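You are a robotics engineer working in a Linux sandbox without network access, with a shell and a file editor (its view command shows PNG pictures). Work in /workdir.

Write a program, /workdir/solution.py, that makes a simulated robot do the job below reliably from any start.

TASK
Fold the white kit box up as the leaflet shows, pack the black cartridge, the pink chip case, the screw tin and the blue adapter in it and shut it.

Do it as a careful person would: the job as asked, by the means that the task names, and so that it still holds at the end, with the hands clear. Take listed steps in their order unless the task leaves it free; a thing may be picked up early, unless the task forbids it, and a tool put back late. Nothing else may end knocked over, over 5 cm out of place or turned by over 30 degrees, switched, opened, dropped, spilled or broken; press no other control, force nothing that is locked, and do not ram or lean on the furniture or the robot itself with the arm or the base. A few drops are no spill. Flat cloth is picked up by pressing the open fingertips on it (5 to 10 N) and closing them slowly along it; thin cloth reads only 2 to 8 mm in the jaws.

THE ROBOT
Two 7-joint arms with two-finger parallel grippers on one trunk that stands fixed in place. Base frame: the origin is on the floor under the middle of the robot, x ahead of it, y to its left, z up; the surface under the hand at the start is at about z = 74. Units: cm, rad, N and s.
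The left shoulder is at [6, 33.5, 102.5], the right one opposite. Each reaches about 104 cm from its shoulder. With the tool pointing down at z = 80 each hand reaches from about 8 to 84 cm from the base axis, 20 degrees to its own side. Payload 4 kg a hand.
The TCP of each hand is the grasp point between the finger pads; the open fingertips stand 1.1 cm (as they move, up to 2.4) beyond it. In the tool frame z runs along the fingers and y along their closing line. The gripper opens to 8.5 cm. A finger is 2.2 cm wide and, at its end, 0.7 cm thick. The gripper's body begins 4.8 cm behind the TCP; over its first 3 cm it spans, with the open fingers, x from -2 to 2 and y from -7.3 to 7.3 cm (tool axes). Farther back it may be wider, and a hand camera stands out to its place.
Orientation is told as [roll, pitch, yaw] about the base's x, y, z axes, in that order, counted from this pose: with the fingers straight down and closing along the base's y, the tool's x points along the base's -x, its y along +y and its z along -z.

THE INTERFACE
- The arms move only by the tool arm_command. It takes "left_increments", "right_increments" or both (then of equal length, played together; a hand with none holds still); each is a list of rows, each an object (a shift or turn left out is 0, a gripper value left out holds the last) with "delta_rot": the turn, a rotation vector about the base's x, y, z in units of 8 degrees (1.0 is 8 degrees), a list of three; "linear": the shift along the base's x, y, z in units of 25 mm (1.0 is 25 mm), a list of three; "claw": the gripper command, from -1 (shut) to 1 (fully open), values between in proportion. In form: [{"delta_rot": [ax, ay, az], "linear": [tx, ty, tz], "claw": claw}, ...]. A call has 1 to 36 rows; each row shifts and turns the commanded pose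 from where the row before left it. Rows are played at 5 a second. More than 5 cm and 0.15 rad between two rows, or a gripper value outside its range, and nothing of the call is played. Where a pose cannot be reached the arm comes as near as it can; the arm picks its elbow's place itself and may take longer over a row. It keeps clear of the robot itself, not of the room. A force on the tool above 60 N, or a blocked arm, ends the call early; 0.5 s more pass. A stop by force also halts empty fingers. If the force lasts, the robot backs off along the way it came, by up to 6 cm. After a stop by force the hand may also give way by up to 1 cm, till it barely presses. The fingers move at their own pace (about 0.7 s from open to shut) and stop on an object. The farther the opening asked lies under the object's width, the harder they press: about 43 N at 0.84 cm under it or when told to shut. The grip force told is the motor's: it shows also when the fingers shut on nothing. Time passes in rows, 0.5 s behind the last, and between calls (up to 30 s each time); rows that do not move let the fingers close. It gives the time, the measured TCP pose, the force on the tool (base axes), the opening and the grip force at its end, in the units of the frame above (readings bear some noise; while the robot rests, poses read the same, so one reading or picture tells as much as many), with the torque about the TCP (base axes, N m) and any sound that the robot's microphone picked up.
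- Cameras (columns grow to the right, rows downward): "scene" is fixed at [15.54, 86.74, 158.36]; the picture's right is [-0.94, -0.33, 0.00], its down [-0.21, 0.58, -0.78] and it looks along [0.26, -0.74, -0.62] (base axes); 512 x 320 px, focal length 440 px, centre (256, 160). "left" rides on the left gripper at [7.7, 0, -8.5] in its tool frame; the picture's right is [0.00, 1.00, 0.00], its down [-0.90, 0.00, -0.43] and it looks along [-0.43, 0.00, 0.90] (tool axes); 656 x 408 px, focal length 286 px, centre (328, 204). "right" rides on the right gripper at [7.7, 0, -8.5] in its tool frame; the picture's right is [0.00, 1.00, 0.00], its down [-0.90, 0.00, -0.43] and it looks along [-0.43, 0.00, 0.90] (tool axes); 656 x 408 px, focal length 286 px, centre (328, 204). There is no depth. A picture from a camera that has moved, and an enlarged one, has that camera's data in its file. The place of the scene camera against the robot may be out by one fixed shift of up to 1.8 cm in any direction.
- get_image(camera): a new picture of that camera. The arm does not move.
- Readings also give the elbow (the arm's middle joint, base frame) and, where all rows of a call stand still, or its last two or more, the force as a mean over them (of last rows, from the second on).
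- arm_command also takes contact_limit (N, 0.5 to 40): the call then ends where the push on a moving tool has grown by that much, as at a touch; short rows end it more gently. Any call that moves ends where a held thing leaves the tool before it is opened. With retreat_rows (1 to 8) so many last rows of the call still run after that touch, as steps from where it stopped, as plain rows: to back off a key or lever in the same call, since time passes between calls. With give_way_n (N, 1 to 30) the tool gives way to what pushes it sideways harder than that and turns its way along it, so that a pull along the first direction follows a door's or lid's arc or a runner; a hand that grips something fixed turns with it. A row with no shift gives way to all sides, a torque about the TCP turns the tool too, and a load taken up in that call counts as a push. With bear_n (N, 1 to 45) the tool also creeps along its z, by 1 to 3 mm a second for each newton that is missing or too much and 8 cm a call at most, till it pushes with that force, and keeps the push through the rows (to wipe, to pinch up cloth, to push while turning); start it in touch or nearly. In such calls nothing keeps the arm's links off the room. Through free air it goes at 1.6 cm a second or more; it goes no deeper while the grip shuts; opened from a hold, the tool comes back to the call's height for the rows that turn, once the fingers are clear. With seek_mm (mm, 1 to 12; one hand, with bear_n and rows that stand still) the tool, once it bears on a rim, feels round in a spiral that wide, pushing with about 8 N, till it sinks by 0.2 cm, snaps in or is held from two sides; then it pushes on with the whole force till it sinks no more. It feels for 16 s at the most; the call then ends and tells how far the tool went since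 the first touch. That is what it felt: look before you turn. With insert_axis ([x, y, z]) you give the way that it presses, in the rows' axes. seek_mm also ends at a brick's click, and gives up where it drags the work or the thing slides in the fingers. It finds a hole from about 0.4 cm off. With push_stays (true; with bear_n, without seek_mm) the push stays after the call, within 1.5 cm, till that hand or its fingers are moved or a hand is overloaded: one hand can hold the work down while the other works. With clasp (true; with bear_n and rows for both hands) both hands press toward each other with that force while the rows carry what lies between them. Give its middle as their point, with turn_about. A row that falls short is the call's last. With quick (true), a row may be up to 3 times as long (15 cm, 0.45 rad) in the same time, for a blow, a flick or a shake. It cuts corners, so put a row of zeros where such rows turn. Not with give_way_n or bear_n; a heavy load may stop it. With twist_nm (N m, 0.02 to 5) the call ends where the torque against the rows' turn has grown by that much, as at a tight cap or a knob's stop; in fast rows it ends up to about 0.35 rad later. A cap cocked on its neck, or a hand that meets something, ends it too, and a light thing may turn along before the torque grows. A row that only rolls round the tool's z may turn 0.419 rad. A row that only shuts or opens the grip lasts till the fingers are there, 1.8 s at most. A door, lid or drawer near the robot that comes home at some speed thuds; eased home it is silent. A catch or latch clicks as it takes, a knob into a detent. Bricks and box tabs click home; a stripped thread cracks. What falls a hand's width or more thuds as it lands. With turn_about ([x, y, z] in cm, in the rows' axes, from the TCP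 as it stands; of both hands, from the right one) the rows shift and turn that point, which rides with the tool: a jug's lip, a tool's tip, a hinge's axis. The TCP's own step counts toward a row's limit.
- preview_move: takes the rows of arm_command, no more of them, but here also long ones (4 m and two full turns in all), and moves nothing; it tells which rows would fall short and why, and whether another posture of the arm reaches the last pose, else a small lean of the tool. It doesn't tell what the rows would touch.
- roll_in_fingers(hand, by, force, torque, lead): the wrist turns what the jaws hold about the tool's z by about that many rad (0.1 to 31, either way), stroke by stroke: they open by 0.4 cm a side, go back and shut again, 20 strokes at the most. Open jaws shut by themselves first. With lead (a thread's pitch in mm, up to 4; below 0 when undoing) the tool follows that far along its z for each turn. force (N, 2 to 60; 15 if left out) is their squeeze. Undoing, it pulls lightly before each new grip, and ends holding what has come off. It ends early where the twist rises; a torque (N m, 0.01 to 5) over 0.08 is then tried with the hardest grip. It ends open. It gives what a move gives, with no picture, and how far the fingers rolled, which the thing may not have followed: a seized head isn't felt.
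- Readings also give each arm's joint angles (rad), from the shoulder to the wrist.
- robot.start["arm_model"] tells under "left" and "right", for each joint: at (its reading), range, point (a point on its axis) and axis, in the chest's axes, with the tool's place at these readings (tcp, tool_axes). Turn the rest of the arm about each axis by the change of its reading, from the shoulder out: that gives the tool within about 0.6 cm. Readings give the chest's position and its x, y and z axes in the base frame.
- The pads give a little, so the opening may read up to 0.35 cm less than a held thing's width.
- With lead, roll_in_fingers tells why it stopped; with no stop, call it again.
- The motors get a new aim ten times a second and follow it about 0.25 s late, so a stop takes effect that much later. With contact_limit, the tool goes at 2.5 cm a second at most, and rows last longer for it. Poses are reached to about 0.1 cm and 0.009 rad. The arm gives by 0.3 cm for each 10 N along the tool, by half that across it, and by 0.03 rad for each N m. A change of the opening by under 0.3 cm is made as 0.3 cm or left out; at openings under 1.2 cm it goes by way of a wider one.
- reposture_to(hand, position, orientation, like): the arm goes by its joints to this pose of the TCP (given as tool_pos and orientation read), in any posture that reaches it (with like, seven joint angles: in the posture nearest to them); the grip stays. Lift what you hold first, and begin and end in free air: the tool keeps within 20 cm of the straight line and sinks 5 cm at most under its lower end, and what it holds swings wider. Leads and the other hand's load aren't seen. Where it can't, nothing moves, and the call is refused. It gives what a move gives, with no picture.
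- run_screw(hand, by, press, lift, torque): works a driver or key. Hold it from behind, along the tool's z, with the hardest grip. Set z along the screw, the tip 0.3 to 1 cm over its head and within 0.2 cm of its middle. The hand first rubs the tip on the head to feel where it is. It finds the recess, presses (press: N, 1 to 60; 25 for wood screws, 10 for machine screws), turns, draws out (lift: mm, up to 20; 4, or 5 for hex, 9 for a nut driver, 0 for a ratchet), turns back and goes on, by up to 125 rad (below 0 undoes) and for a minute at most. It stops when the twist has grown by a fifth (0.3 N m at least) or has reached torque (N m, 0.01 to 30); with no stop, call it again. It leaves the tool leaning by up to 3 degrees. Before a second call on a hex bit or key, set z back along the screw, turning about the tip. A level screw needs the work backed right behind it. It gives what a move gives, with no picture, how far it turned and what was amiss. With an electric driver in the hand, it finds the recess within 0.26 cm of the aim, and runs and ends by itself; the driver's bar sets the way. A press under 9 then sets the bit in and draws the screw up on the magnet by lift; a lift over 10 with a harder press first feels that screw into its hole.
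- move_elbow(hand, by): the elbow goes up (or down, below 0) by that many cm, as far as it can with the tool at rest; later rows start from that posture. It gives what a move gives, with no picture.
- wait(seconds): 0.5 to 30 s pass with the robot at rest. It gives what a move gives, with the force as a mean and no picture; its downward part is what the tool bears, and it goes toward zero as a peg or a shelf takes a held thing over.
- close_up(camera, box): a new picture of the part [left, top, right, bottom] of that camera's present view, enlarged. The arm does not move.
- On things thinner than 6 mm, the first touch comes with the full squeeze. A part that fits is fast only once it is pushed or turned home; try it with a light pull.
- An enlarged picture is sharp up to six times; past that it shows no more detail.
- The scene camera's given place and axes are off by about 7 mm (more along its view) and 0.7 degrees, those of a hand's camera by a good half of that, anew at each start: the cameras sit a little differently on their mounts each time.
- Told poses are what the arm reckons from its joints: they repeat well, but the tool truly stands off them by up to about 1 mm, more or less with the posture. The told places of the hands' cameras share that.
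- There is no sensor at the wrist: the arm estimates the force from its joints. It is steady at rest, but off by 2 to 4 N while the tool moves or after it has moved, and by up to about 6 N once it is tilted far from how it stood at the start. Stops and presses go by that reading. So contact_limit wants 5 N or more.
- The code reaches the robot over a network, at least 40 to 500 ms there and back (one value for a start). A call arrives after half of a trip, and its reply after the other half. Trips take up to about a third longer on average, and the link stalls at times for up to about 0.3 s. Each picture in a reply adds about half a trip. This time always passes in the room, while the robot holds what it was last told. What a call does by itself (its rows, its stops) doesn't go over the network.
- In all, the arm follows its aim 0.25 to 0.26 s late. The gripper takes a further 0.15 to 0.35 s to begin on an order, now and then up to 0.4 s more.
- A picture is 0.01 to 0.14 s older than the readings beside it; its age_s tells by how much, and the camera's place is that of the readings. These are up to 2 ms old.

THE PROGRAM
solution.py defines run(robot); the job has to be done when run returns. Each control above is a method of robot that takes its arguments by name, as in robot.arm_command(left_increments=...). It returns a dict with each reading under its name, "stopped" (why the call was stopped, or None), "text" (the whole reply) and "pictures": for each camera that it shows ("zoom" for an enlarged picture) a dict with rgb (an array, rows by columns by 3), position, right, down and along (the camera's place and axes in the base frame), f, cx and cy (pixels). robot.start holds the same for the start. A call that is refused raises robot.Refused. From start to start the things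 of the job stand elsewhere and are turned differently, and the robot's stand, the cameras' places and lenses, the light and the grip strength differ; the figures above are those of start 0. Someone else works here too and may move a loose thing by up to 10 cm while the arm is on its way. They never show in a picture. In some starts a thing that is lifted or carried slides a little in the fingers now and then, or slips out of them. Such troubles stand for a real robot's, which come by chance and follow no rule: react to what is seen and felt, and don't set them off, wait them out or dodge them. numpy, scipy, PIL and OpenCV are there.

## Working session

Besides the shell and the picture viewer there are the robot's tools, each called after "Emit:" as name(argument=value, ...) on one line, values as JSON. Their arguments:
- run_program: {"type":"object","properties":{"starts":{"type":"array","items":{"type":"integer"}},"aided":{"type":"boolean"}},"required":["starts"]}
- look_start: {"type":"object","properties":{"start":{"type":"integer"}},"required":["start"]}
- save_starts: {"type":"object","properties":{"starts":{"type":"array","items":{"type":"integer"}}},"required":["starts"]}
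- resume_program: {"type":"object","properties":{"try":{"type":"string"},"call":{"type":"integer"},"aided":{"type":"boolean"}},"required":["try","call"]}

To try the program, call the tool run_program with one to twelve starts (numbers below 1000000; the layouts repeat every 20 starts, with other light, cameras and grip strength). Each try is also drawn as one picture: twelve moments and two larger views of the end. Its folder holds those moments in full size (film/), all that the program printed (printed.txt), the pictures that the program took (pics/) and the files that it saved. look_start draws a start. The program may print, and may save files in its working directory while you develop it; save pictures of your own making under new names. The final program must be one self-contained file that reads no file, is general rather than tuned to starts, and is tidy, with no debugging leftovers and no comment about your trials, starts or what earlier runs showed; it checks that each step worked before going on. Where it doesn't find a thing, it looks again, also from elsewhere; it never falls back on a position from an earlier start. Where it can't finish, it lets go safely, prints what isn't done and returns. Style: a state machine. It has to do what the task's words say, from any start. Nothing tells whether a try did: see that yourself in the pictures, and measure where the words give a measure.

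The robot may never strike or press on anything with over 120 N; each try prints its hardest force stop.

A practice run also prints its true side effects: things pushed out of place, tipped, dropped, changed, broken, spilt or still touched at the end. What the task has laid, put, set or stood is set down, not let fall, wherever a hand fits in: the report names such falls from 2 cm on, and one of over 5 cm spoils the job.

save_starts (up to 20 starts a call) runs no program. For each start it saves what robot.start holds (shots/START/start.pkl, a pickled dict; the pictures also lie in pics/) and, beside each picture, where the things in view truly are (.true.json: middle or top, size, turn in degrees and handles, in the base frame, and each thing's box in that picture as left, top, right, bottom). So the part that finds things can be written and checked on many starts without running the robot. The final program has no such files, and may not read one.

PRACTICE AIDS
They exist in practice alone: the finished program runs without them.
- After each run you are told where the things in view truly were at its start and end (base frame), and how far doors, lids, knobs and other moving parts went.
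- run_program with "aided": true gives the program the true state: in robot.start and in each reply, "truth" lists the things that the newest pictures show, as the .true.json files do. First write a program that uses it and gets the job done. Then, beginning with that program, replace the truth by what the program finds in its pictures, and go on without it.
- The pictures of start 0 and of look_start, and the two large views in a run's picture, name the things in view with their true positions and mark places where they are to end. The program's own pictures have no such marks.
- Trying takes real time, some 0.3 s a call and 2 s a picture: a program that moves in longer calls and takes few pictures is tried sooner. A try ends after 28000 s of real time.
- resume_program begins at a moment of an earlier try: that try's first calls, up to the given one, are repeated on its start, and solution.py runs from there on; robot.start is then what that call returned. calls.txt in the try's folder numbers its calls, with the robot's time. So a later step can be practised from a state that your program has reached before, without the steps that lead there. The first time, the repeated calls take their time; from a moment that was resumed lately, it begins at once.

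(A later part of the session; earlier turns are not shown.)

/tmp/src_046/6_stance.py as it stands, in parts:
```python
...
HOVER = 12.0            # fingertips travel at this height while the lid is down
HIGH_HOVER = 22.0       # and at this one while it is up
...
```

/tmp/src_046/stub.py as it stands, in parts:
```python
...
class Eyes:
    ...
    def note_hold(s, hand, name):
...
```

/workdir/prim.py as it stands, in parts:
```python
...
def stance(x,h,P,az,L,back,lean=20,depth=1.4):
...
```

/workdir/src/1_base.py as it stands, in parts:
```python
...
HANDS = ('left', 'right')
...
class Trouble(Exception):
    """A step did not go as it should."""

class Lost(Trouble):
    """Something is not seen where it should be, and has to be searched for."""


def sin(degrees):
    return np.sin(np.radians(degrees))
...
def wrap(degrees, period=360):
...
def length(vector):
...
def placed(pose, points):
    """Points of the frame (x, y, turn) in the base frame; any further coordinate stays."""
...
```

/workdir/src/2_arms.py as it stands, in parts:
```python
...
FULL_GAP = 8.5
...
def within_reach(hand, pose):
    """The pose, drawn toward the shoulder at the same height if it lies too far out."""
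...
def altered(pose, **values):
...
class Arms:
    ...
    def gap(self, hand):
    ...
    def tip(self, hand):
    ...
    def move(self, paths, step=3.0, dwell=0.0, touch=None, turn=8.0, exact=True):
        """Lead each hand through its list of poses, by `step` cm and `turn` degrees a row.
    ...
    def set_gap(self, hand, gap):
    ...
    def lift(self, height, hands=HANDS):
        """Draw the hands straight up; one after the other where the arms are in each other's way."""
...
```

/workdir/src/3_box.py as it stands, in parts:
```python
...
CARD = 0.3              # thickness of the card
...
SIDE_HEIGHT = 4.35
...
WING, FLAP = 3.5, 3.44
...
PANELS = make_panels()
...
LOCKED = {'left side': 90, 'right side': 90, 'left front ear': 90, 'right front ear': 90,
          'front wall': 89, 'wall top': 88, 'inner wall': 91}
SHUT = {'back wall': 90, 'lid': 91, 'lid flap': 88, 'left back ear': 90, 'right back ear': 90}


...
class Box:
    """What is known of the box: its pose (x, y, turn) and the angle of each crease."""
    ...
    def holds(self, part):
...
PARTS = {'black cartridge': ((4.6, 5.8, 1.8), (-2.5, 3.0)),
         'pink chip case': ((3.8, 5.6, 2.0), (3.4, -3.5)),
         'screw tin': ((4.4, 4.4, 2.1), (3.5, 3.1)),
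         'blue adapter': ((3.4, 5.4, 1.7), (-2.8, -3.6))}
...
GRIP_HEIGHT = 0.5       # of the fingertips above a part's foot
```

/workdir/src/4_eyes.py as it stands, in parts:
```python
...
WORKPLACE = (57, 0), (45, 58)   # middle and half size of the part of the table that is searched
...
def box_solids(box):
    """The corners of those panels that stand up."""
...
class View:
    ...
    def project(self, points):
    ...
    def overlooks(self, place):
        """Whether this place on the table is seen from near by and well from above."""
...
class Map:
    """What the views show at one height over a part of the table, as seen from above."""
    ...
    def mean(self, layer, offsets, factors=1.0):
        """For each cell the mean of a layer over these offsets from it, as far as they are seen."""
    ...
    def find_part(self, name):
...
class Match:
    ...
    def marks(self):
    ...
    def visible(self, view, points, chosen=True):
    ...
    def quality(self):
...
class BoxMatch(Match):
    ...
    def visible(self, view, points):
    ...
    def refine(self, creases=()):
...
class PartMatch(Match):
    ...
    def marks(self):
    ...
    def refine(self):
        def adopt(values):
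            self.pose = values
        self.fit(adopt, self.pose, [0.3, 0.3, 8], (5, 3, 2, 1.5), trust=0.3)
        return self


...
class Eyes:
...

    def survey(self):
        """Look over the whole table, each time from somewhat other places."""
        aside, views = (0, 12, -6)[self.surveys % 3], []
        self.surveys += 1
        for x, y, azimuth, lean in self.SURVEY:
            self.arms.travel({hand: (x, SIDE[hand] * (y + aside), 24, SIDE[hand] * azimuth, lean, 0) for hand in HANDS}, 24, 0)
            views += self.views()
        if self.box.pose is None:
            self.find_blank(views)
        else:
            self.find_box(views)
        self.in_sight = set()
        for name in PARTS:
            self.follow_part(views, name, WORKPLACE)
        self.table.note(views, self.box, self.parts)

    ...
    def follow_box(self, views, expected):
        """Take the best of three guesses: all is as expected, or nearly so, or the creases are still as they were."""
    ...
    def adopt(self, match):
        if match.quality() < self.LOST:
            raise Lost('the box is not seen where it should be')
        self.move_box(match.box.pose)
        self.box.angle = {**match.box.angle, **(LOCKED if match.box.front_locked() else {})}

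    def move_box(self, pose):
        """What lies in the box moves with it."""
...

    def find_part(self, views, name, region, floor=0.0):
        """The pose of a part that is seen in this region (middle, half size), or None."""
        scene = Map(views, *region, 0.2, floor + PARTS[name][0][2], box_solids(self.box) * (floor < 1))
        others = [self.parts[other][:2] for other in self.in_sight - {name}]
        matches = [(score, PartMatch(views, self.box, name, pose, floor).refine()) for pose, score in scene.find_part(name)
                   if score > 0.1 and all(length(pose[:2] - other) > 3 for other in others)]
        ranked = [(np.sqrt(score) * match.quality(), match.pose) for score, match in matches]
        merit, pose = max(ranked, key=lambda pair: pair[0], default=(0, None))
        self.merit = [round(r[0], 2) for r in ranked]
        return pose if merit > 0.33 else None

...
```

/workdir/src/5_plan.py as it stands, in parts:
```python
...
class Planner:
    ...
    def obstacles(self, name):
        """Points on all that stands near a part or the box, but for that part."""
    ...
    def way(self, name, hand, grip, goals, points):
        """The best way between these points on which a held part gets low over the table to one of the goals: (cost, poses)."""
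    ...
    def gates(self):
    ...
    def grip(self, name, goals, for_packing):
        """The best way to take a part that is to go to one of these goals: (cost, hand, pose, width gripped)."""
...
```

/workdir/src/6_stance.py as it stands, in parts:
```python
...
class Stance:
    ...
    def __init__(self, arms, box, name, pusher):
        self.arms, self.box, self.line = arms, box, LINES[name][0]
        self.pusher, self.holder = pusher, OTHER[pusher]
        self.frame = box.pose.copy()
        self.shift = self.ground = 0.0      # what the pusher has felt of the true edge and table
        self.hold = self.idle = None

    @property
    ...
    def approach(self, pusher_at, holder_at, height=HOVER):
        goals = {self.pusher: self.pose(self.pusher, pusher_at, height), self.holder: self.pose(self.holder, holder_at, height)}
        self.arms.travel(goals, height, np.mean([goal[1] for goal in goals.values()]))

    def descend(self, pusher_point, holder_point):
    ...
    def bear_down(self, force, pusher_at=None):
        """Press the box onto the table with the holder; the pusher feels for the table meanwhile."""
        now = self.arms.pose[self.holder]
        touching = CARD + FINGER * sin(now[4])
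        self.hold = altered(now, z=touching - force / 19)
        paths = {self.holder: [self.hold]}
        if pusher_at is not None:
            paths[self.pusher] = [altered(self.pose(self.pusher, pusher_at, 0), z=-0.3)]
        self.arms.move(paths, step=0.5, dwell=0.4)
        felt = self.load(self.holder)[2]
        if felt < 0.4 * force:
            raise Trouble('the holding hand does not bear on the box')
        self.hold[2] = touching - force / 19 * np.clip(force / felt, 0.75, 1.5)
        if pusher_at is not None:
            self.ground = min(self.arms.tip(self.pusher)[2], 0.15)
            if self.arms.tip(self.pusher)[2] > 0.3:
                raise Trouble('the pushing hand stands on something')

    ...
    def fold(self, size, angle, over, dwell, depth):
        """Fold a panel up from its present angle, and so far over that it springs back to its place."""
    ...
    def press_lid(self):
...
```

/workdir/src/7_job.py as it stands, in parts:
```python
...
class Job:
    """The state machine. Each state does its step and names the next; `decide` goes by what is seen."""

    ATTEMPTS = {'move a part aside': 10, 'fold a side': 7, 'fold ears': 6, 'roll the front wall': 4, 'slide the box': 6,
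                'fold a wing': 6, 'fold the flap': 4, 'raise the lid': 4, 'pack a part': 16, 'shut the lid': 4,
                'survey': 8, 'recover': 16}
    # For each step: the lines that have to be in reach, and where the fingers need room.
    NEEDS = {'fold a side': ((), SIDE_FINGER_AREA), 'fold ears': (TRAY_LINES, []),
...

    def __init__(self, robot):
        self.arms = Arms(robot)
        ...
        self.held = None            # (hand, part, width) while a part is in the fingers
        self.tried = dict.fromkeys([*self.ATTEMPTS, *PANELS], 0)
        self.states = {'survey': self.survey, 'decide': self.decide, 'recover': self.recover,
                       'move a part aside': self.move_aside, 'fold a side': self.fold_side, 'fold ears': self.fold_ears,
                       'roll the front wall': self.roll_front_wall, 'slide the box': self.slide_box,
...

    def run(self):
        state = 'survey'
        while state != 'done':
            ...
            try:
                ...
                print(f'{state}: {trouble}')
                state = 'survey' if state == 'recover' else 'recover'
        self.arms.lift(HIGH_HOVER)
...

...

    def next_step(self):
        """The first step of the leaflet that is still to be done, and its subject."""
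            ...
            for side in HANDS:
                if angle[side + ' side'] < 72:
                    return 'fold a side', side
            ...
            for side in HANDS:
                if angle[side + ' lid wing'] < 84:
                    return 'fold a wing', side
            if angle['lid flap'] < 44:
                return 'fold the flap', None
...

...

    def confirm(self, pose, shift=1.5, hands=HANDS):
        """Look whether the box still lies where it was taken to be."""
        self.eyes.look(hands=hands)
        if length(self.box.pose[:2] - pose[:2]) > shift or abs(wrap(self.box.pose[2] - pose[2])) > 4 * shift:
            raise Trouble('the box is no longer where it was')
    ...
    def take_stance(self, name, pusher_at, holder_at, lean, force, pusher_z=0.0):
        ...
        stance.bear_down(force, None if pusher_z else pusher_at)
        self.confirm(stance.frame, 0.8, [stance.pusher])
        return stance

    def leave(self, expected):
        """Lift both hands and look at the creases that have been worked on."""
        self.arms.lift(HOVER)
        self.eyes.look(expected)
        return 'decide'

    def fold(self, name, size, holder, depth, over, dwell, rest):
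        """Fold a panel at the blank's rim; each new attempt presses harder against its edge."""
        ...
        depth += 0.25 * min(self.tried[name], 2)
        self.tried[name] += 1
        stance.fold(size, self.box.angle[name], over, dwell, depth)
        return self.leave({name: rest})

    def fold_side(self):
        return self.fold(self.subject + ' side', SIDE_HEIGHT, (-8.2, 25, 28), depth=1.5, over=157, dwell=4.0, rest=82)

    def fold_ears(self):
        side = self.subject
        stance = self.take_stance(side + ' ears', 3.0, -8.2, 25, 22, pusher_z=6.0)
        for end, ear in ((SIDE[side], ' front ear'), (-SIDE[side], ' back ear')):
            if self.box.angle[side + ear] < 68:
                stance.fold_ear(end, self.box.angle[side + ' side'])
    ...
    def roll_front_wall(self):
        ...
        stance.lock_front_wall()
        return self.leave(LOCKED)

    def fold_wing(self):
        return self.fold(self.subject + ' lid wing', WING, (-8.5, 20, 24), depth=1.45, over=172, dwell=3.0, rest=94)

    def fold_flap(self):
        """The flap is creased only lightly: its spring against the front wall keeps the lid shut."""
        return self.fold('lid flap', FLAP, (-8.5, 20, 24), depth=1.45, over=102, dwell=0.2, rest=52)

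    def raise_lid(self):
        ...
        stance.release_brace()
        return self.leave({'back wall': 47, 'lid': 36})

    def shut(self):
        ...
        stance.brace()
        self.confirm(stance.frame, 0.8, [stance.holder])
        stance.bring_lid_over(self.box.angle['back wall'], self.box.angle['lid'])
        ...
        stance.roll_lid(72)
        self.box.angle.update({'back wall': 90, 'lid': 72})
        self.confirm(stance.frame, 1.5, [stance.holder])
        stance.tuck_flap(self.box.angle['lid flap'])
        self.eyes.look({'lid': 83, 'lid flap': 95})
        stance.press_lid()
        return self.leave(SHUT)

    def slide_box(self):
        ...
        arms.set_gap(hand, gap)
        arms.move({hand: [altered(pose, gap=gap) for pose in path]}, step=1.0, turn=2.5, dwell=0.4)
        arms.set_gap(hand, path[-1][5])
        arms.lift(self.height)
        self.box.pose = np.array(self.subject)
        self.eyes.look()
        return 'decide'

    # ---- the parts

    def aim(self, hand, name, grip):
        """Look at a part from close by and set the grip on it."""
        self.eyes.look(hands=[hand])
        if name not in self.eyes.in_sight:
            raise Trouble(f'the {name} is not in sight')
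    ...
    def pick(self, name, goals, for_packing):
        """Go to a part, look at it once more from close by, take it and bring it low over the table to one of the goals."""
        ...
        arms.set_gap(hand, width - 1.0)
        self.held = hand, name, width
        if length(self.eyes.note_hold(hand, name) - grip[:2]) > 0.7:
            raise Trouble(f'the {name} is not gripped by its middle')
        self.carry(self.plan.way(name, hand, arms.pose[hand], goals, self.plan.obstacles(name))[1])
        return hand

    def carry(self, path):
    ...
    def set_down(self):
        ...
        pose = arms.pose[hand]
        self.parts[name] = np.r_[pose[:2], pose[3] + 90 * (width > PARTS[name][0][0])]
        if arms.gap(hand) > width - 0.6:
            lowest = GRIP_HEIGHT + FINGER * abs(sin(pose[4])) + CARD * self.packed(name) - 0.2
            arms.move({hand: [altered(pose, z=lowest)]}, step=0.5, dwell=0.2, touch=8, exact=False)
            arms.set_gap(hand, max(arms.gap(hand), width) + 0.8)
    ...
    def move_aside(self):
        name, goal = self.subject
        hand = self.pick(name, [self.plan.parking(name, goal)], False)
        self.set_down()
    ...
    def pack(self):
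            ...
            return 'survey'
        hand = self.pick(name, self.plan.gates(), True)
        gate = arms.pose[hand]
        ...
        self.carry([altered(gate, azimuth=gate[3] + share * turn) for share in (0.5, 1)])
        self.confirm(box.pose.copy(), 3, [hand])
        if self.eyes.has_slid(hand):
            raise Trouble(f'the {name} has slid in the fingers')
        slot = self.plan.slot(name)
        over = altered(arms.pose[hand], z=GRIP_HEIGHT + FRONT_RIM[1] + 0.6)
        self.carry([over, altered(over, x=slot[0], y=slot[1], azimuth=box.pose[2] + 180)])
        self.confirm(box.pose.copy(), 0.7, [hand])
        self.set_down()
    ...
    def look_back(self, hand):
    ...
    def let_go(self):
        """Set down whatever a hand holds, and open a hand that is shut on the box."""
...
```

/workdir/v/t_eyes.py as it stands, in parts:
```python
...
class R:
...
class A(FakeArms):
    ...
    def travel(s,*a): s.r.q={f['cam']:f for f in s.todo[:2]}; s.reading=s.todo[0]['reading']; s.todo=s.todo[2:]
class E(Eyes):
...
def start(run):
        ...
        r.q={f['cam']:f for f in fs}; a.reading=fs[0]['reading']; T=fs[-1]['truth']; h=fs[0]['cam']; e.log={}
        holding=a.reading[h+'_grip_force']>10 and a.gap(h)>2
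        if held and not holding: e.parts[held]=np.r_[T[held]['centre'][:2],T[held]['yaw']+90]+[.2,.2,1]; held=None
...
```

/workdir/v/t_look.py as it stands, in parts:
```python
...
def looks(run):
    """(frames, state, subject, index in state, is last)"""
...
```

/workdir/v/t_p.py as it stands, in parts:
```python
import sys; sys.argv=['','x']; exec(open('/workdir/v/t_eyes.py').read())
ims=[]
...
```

View /workdir/v/a.png

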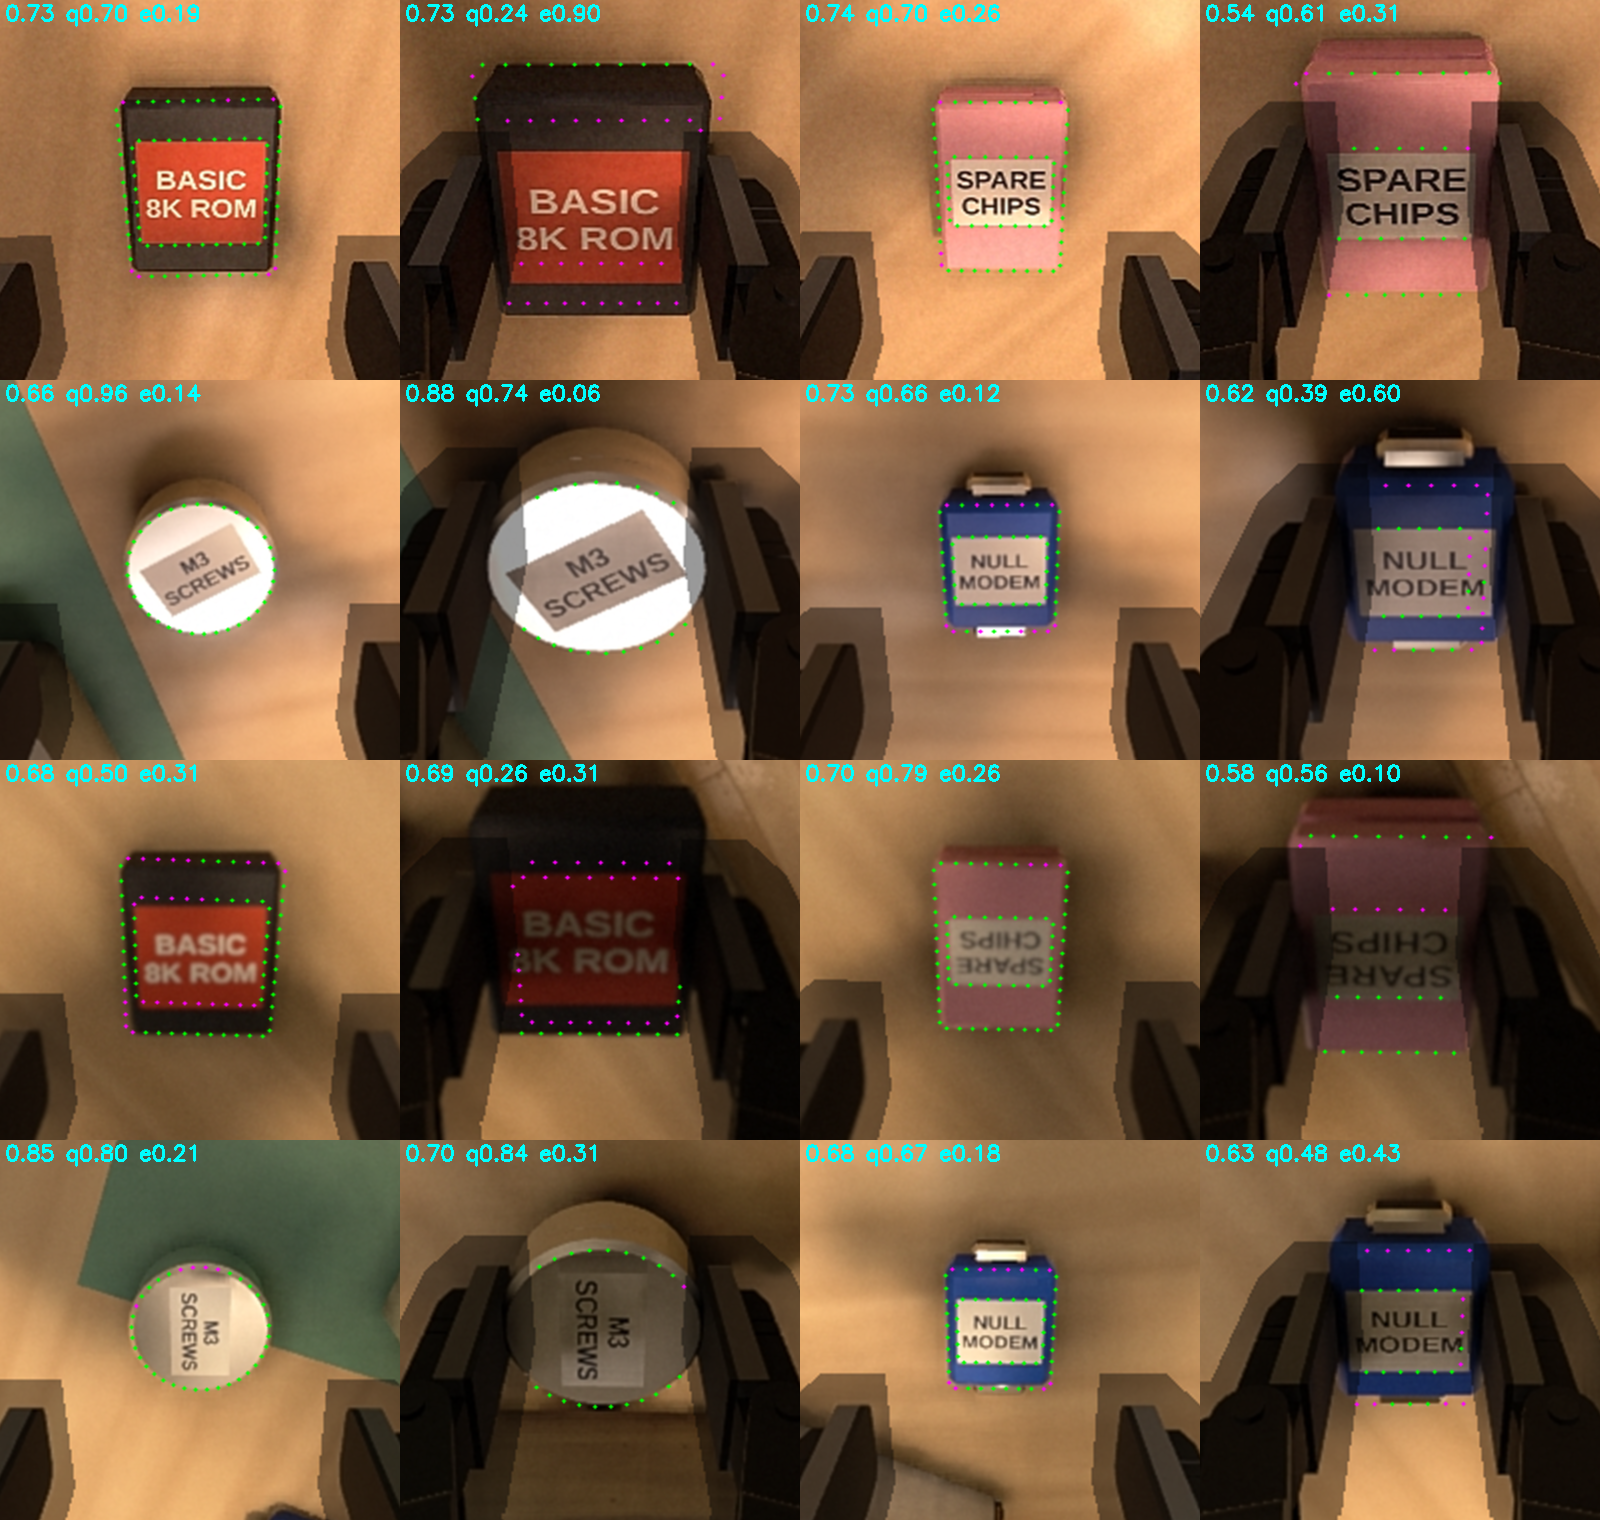

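```bash
cd /workdir && python3 - <<'E'
p='/workdir/src/1_base.py'; s=open(p).read()
s=s.replace('''

class Lost(Trouble):
    """Something is not seen where it should be, and has to be searched for."""
''','')
open(p,'w').write(s)
p='/workdir/src/4_eyes.py'; s=open(p).read()
s=s.replace("raise Lost(","raise Trouble(").replace("box_solids(self.box) * (floor < 1))","box_solids(self.box))")
a=s.index("    def find_part(self, views, name")
s=s[:a]+'''    def find_part(self, views, name, region, least, floor=0.0):
        """The pose of a part that matches with at `least` this merit in a region (middle, half size), or None."""
        scene = Map(views, *region, 0.2, floor + PARTS[name][0][2], box_solids(self.box))
        others = [self.parts[other][:2] for other in self.in_sight - {name}]
        best = least, None
        for pose, score in scene.find_part(name):
            if score > 0.2 and all(length(pose[:2] - other) > 3 for other in others):
                match = PartMatch(views, self.box, name, pose, floor)
                match.refine()
                best = max(best, (np.sqrt(score) * match.quality(), match.pose), key=lambda pair: pair[0])
        return best[1]

    def follow_part(self, views, name, everywhere=False):
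        """Look for a part at its last place and, if it is not there, round about."""
        last, pose = self.parts.get(name), None
        if last is not None:
            match = PartMatch(views, self.box, name, last, CARD * self.box.holds(last))
            near = [view for view in views if view.overlooks(last) and match.visible(view, match.marks()[0]).mean() > 0.7]
            if not near:
                return
            pose = self.find_part(near, name, (last[:2], (4, 4)), 0.3, match.floor)
        if pose is None:
            pose = self.find_part(views, name, WORKPLACE if everywhere else (last[:2], (16, 16)), 0.42)
        if pose is not None:
            self.parts[name] = pose
            self.in_sight.add(name)
        elif everywhere and last is not None and not self.box.holds(last):
            del self.parts[name]

    def look(self, expected=None):
        """Bring the box and the parts up to date; `expected` holds the angles of creases that have been worked on."""
        views = self.views()
        self.follow_box(views, expected or {})
        self.in_sight = set()
        for name in list(self.parts):
            self.follow_part(views, name)

    def hold_picture(self, hand, name):
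        """The edges round the middle of a held part's label."""
        view, = self.views([hand])
        label = self.arms.tip(hand) + [0, 0, PARTS[name][0][2] - GRIP_HEIGHT]
        return cv2.getRectSubPix(np.sqrt(view.energy[..., 2]), (101, 101), tuple(view.project(label)))

    def has_slid(self, hand, name, before):
        likeness = cv2.matchTemplate(self.hold_picture(hand, name), before[26:-26, 26:-26], cv2.TM_CCOEFF_NORMED)
        return likeness.max() > likeness[23:-23, 23:-23].max() + 0.15
'''
s=s.replace("self.follow_part(views, name, WORKPLACE)","self.follow_part(views, name, everywhere=True)")
s=s.replace("(5, 3, 2, 1.5), trust=0.3)\n        return self\n","(5, 3, 2, 1.5), trust=0.3)\n")
open(p,'w').write(s)

p='/workdir/src/6_stance.py'; s=open(p).read()
s=s.replace("        self.hold = self.idle = None\n","        self.above = self.hold = self.idle = None\n")
s=s.replace('''        goals = {self.pusher: self.pose(self.pusher, pusher_at, height), self.holder: self.pose(self.holder, holder_at, height)}
        self.arms.travel(goals, height, np.mean([goal[1] for goal in goals.values()]))
''','''        self.above = {hand: self.pose(hand, along, height) for hand, along in ((self.pusher, pusher_at), (self.holder, holder_at))}
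        self.arms.travel(self.above, height, np.mean([pose[1] for pose in self.above.values()]))

    def withdraw(self, height):
        """Go back up to where the hands came from, and open the fingers so that the cameras see between them."""
        self.arms.lift(HOVER)
        self.arms.move({hand: [within_reach(hand, altered(pose, z=height, gap=FULL_GAP))] for hand, pose in self.above.items()},
                       dwell=0.8, exact=False)
''')
open(p,'w').write(s)

p='/workdir/src/7_job.py'; s=open(p).read()
s=s.replace("'survey': 8, 'recover': 16}","'survey': 12}")
s=s.replace("""'decide': self.decide, 'recover': self.recover,
""","""'decide': self.decide,
""")
s=s.replace("state = 'survey' if state == 'recover' else 'recover'","state = 'survey'")
a=s.index("    def survey(self):"); b=s.index("    def next_step(")
s=s[:a]+'''    def survey(self):
        """At the start, and after any trouble: free the hands and look at everything anew."""
        self.let_go()
        self.eyes.survey()
        return 'decide'

'''+s[b:]
s=s.replace("angle['lid flap'] < 44","angle['lid flap'] < 36").replace("' lid wing'] < 84","' lid wing'] < 82").replace("' side'] < 72","' side'] < 70")
s=s.replace('''    def confirm(self, pose, shift=1.5, hands=HANDS):''','''    def confirm(self, pose, shift=1.5):''').replace("        self.eyes.look(hands=hands)\n","        self.eyes.look()\n")
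s=s.replace(", 0.8, [stance.pusher])",", 0.8)").replace(", 0.8, [stance.holder])",", 0.8)").replace(", 1.5, [stance.holder])",")").replace(", 3, [hand])",", 3)").replace(", 0.7, [hand])",", 0.7)")
s=s.replace('''    def leave(self, expected):
        """Lift both hands and look at the creases that have been worked on."""
        self.arms.lift(HOVER)
''','''    def leave(self, stance, expected, height=HOVER + 3):
        """Lift both hands and look at the creases that have been worked on."""
        stance.withdraw(height)
''')
s=s.replace("self.leave({","self.leave(stance, {").replace("self.leave(LOCKED)","self.leave(stance, LOCKED)")
s=s.replace("{'back wall': 47, 'lid': 36})","{'back wall': 47, 'lid': 36}, HIGH_HOVER)")
s=s.replace('''def fold(self, name, size, holder, depth, over, dwell, rest):''','''def fold(self, name, size, holder, depth, over, dwell, expected):''')
s=s.replace("return self.leave(stance, {name: rest})","return self.leave(stance, expected)")
s=s.replace("""        return self.fold(self.subject + ' side', SIDE_HEIGHT, (-8.2, 25, 28), depth=1.5, over=157, dwell=4.0, rest=82)
""","""        side = self.subject
        expected = {side + ' side': 82, side + ' front ear': -10, side + ' back ear': -10}
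        return self.fold(side + ' side', SIDE_HEIGHT, (-8.2, 25, 28), depth=1.5, over=157, dwell=4.0, expected=expected)
""")
s=s.replace("""        return self.fold(self.subject + ' lid wing', WING, (-8.5, 20, 24), depth=1.45, over=172, dwell=3.0, rest=94)
""","""        wing = self.subject + ' lid wing'
        return self.fold(wing, WING, (-8.5, 20, 24), depth=1.45, over=172, dwell=3.0, expected={wing: 94})
""")
s=s.replace("dwell=0.2, rest=52)","dwell=0.2, expected={'lid flap': 51})")
s=s.replace("""        self.box.angle.update({'back wall': 90, 'lid': 72})
""","""        self.box.angle.update({'back wall': 90, 'lid': 72, 'left back ear': 90, 'right back ear': 90})
""")
s=s.replace("""        self.eyes.look({'lid': 83, 'lid flap': 95})
        stance.press_lid()
        return self.leave(SHUT)
""","""        self.box.angle['lid flap'] = 90
        self.eyes.look({'lid': 83})
        if self.box.angle['lid'] < 76:
            raise Trouble('the flap has not gone in')
        stance.press_lid()
        return self.leave(stance, {'back wall': 89, 'lid': 92}, HIGH_HOVER)
""")
s=s.replace("""        arms.move({hand: [altered(pose, gap=gap) for pose in path]}, step=1.0, turn=2.5, dwell=0.4)
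        arms.set_gap(hand, path[-1][5])
        arms.lift(self.height)
        self.box.pose = np.array(self.subject)
        self.eyes.look()
        return 'decide'
""","""        try:
            arms.move({hand: [altered(pose, gap=gap) for pose in path]}, step=1.0, turn=2.5, dwell=0.4)
        finally:
            turn = arms.pose[hand][3] - path[0][3]
            self.eyes.move_box(np.r_[placed([*arms.pose[hand][:2], turn], start[:2] - path[0][:2]), start[2] + wrap(turn)])
        arms.set_gap(hand, path[-1][5])
        return self.look_back(hand)
""")
s=s.replace("        self.eyes.look(hands=[hand])\n","        self.eyes.look()\n")
s=s.replace("""        self.held = hand, name, width
        if length(self.eyes.note_hold(hand, name) - grip[:2]) > 0.7:
            raise Trouble(f'the {name} is not gripped by its middle')
        self.carry(self.plan.way(name, hand, arms.pose[hand], goals, self.plan.obstacles(name))[1])
        return hand
""","""        way = self.plan.way(name, hand, arms.pose[hand], goals, self.plan.obstacles(name))[1]
        self.held = hand, name, width
        del self.parts[name]
        picture = self.eyes.hold_picture(hand, name)
        self.carry(way)
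        return hand, picture
""")
s=s.replace("""        self.parts[name] = np.r_[pose[:2], pose[3] + 90 * (width > PARTS[name][0][0])]
        if arms.gap(hand) > width - 0.6:
""","""        if arms.gap(hand) > width - 0.6:
            self.parts[name] = np.r_[pose[:2], pose[3] + 90 * (width > PARTS[name][0][0])]
""")
s=s.replace("        hand = self.pick(name, [self","        hand, _ = self.pick(name, [self").replace("        hand = self.pick(name, self.plan.gates(), True)","        hand, picture = self.pick(name, self.plan.gates(), True)")
s=s.replace("""        if self.eyes.has_slid(hand):
""","""        self.tried[name] += 1
        if self.eyes.has_slid(hand, name, picture) and self.tried[name] < 4:
""")
s=s.replace("[*self.ATTEMPTS, *PANELS]","[*self.ATTEMPTS, *PANELS, *PARTS]").replace("FRONT_RIM[1] + 0.6)","FRONT_RIM[1] + 0.38)")
open(p,'w').write(s)
p='/workdir/src/3_box.py'; s=open(p).read()
s=s.replace("SHUT = {'back wall': 90, 'lid': 91, 'lid flap': 88, 'left back ear': 90, 'right back ear': 90}\n","")
open(p,'w').write(s)
E
cat > v/t_hold.py <<'E'
import sys; sys.argv=['','x']; exec(open('/workdir/v/t_eyes.py').read())
for run in ['051_start%d'%k for k in (1,5,7,9,10,11,14)]:
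  F,G=looks(run); r=R(); a=A(r); e=E(r,a,Box()); o=''; B=None
  for fs,st,sub,n,last in G:
    f=fs[0]; h=f['cam']; r.q={h:f}; a.reading=f['reading']
    if a.reading[h+'_grip_force']>10 and a.gap(h)>2:
        P=e.hold_picture(h,sub)
        if B is None: B=P; continue
        L=cv2.matchTemplate(P,B[26:-26,26:-26],cv2.TM_CCOEFF_NORMED); o+=f" {sub[:2]}{L.max():.2f}/{L[23:-23,23:-23].max():.2f}{tuple(int(x)-26 for x in np.unravel_index(L.argmax(),L.shape))}"
    else: B=None
  print(run,o.replace(', ',','))
E
python3 v/t_hold.py; sed -n '/def set_down/,/def look_back/p' src/7_job.py
```

```text
051_start1  bl0.93/0.93(-2,0) bl0.93/0.93(-3,1) pi0.97/0.97(2,-1) pi0.96/0.96(1,-2) sc0.53/0.53(-3,-3) sc0.45/0.45(-2,-1) bl0.78/0.78(-1,-3) bl0.81/0.81(-1,-3)
051_start5  bl0.97/0.97(-1,1) bl0.91/0.91(-1,2) pi0.98/0.91(2,4) pi0.95/0.87(3,4) sc0.98/0.98(0,1) sc0.88/0.88(0,0) bl0.86/0.86(0,-3) bl0.87/0.87(1,-3)
051_start7  bl0.95/0.95(0,-1) bl0.98/0.98(1,-2) pi0.98/0.98(0,1) pi0.98/0.98(-1,0) sc0.91/0.89(4,-1) sc0.93/0.93(3,-2) bl0.97/0.97(2,2) bl0.97/0.97(3,1)
051_start9  bl0.97/0.76(0,5) bl0.97/0.77(-1,5) pi0.98/0.98(0,-1) pi0.94/0.94(-1,-1) sc0.95/0.95(0,-1) sc0.75/0.75(-1,-1) bl0.93/0.87(-1,5) bl0.92/0.92(-2,3)
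051_start10  bl0.98/0.98(2,0) bl0.97/0.97(2,0) pi0.98/0.98(2,-1) pi0.96/0.96(2,0) sc0.97/0.97(2,0) sc0.80/0.80(2,-1) bl0.97/0.97(2,0) bl0.98/0.98(2,-1)
051_start11  bl0.97/0.97(-2,3) bl0.97/0.97(-2,3) pi0.98/0.98(1,2) pi0.96/0.96(1,2) sc0.99/0.99(0,-1) sc0.68/0.68(1,-2) bl0.87/0.87(-1,2) bl0.90/0.90(-2,2)
051_start14  bl0.97/0.97(-1,0) bl0.96/0.96(-1,0) pi0.97/0.97(0,0) pi0.93/0.93(0,-1) sc0.97/0.97(1,-3) sc0.97/0.95(1,-4) bl0.97/0.94(1,-4) bl0.97/0.94(0,-4)
    def set_down(self):
        """Lower what is held until it bears, open the fingers a little and draw them out."""
        arms, (hand, name, width) = self.arms, self.held
        pose = arms.pose[hand]
        if arms.gap(hand) > width - 0.6:
            self.parts[name] = np.r_[pose[:2], pose[3] + 90 * (width > PARTS[name][0][0])]
            lowest = GRIP_HEIGHT + FINGER * abs(sin(pose[4])) + CARD * self.packed(name) - 0.2
            arms.move({hand: [altered(pose, z=lowest)]}, step=0.5, dwell=0.2, touch=8, exact=False)
            arms.set_gap(hand, max(arms.gap(hand), width) + 0.8)
        self.held = None
        arms.move({hand: [altered(arms.pose[hand], z=max(arms.pose[hand][2], 3.5))]}, step=1.0, exact=False)

    def move_aside(self):
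        name, goal = self.subject
        hand, _ = self.pick(name, [self.plan.parking(name, goal)], False)
        self.set_down()
        return self.look_back(hand)

    def pack(self):
        name, arms, box = self.subject, self.arms, self.box
        if name not in self.parts:
            print(f'The {name} is not in sight.')
            return 'survey'
        hand, picture = self.pick(name, self.plan.gates(), True)
        gate = arms.pose[hand]
        turn = arms.roll_to(hand, altered(gate, azimuth=box.pose[2] + 180))
        self.carry([altered(gate, azimuth=gate[3] + share * turn) for share in (0.5, 1)])
        self.confirm(box.pose.copy(), 3)
        self.tried[name] += 1
        if self.eyes.has_slid(hand, name, picture) and self.tried[name] < 4:
            raise Trouble(f'the {name} has slid in the fingers')
        slot = self.plan.slot(name)
        over = altered(arms.pose[hand], z=GRIP_HEIGHT + FRONT_RIM[1] + 0.38)
        self.carry([over, altered(over, x=slot[0], y=slot[1], azimuth=box.pose[2] + 180)])
        self.confirm(box.pose.copy(), 0.7)
        self.set_down()
        return self.look_back(hand)

    def look_back(self, hand):
```

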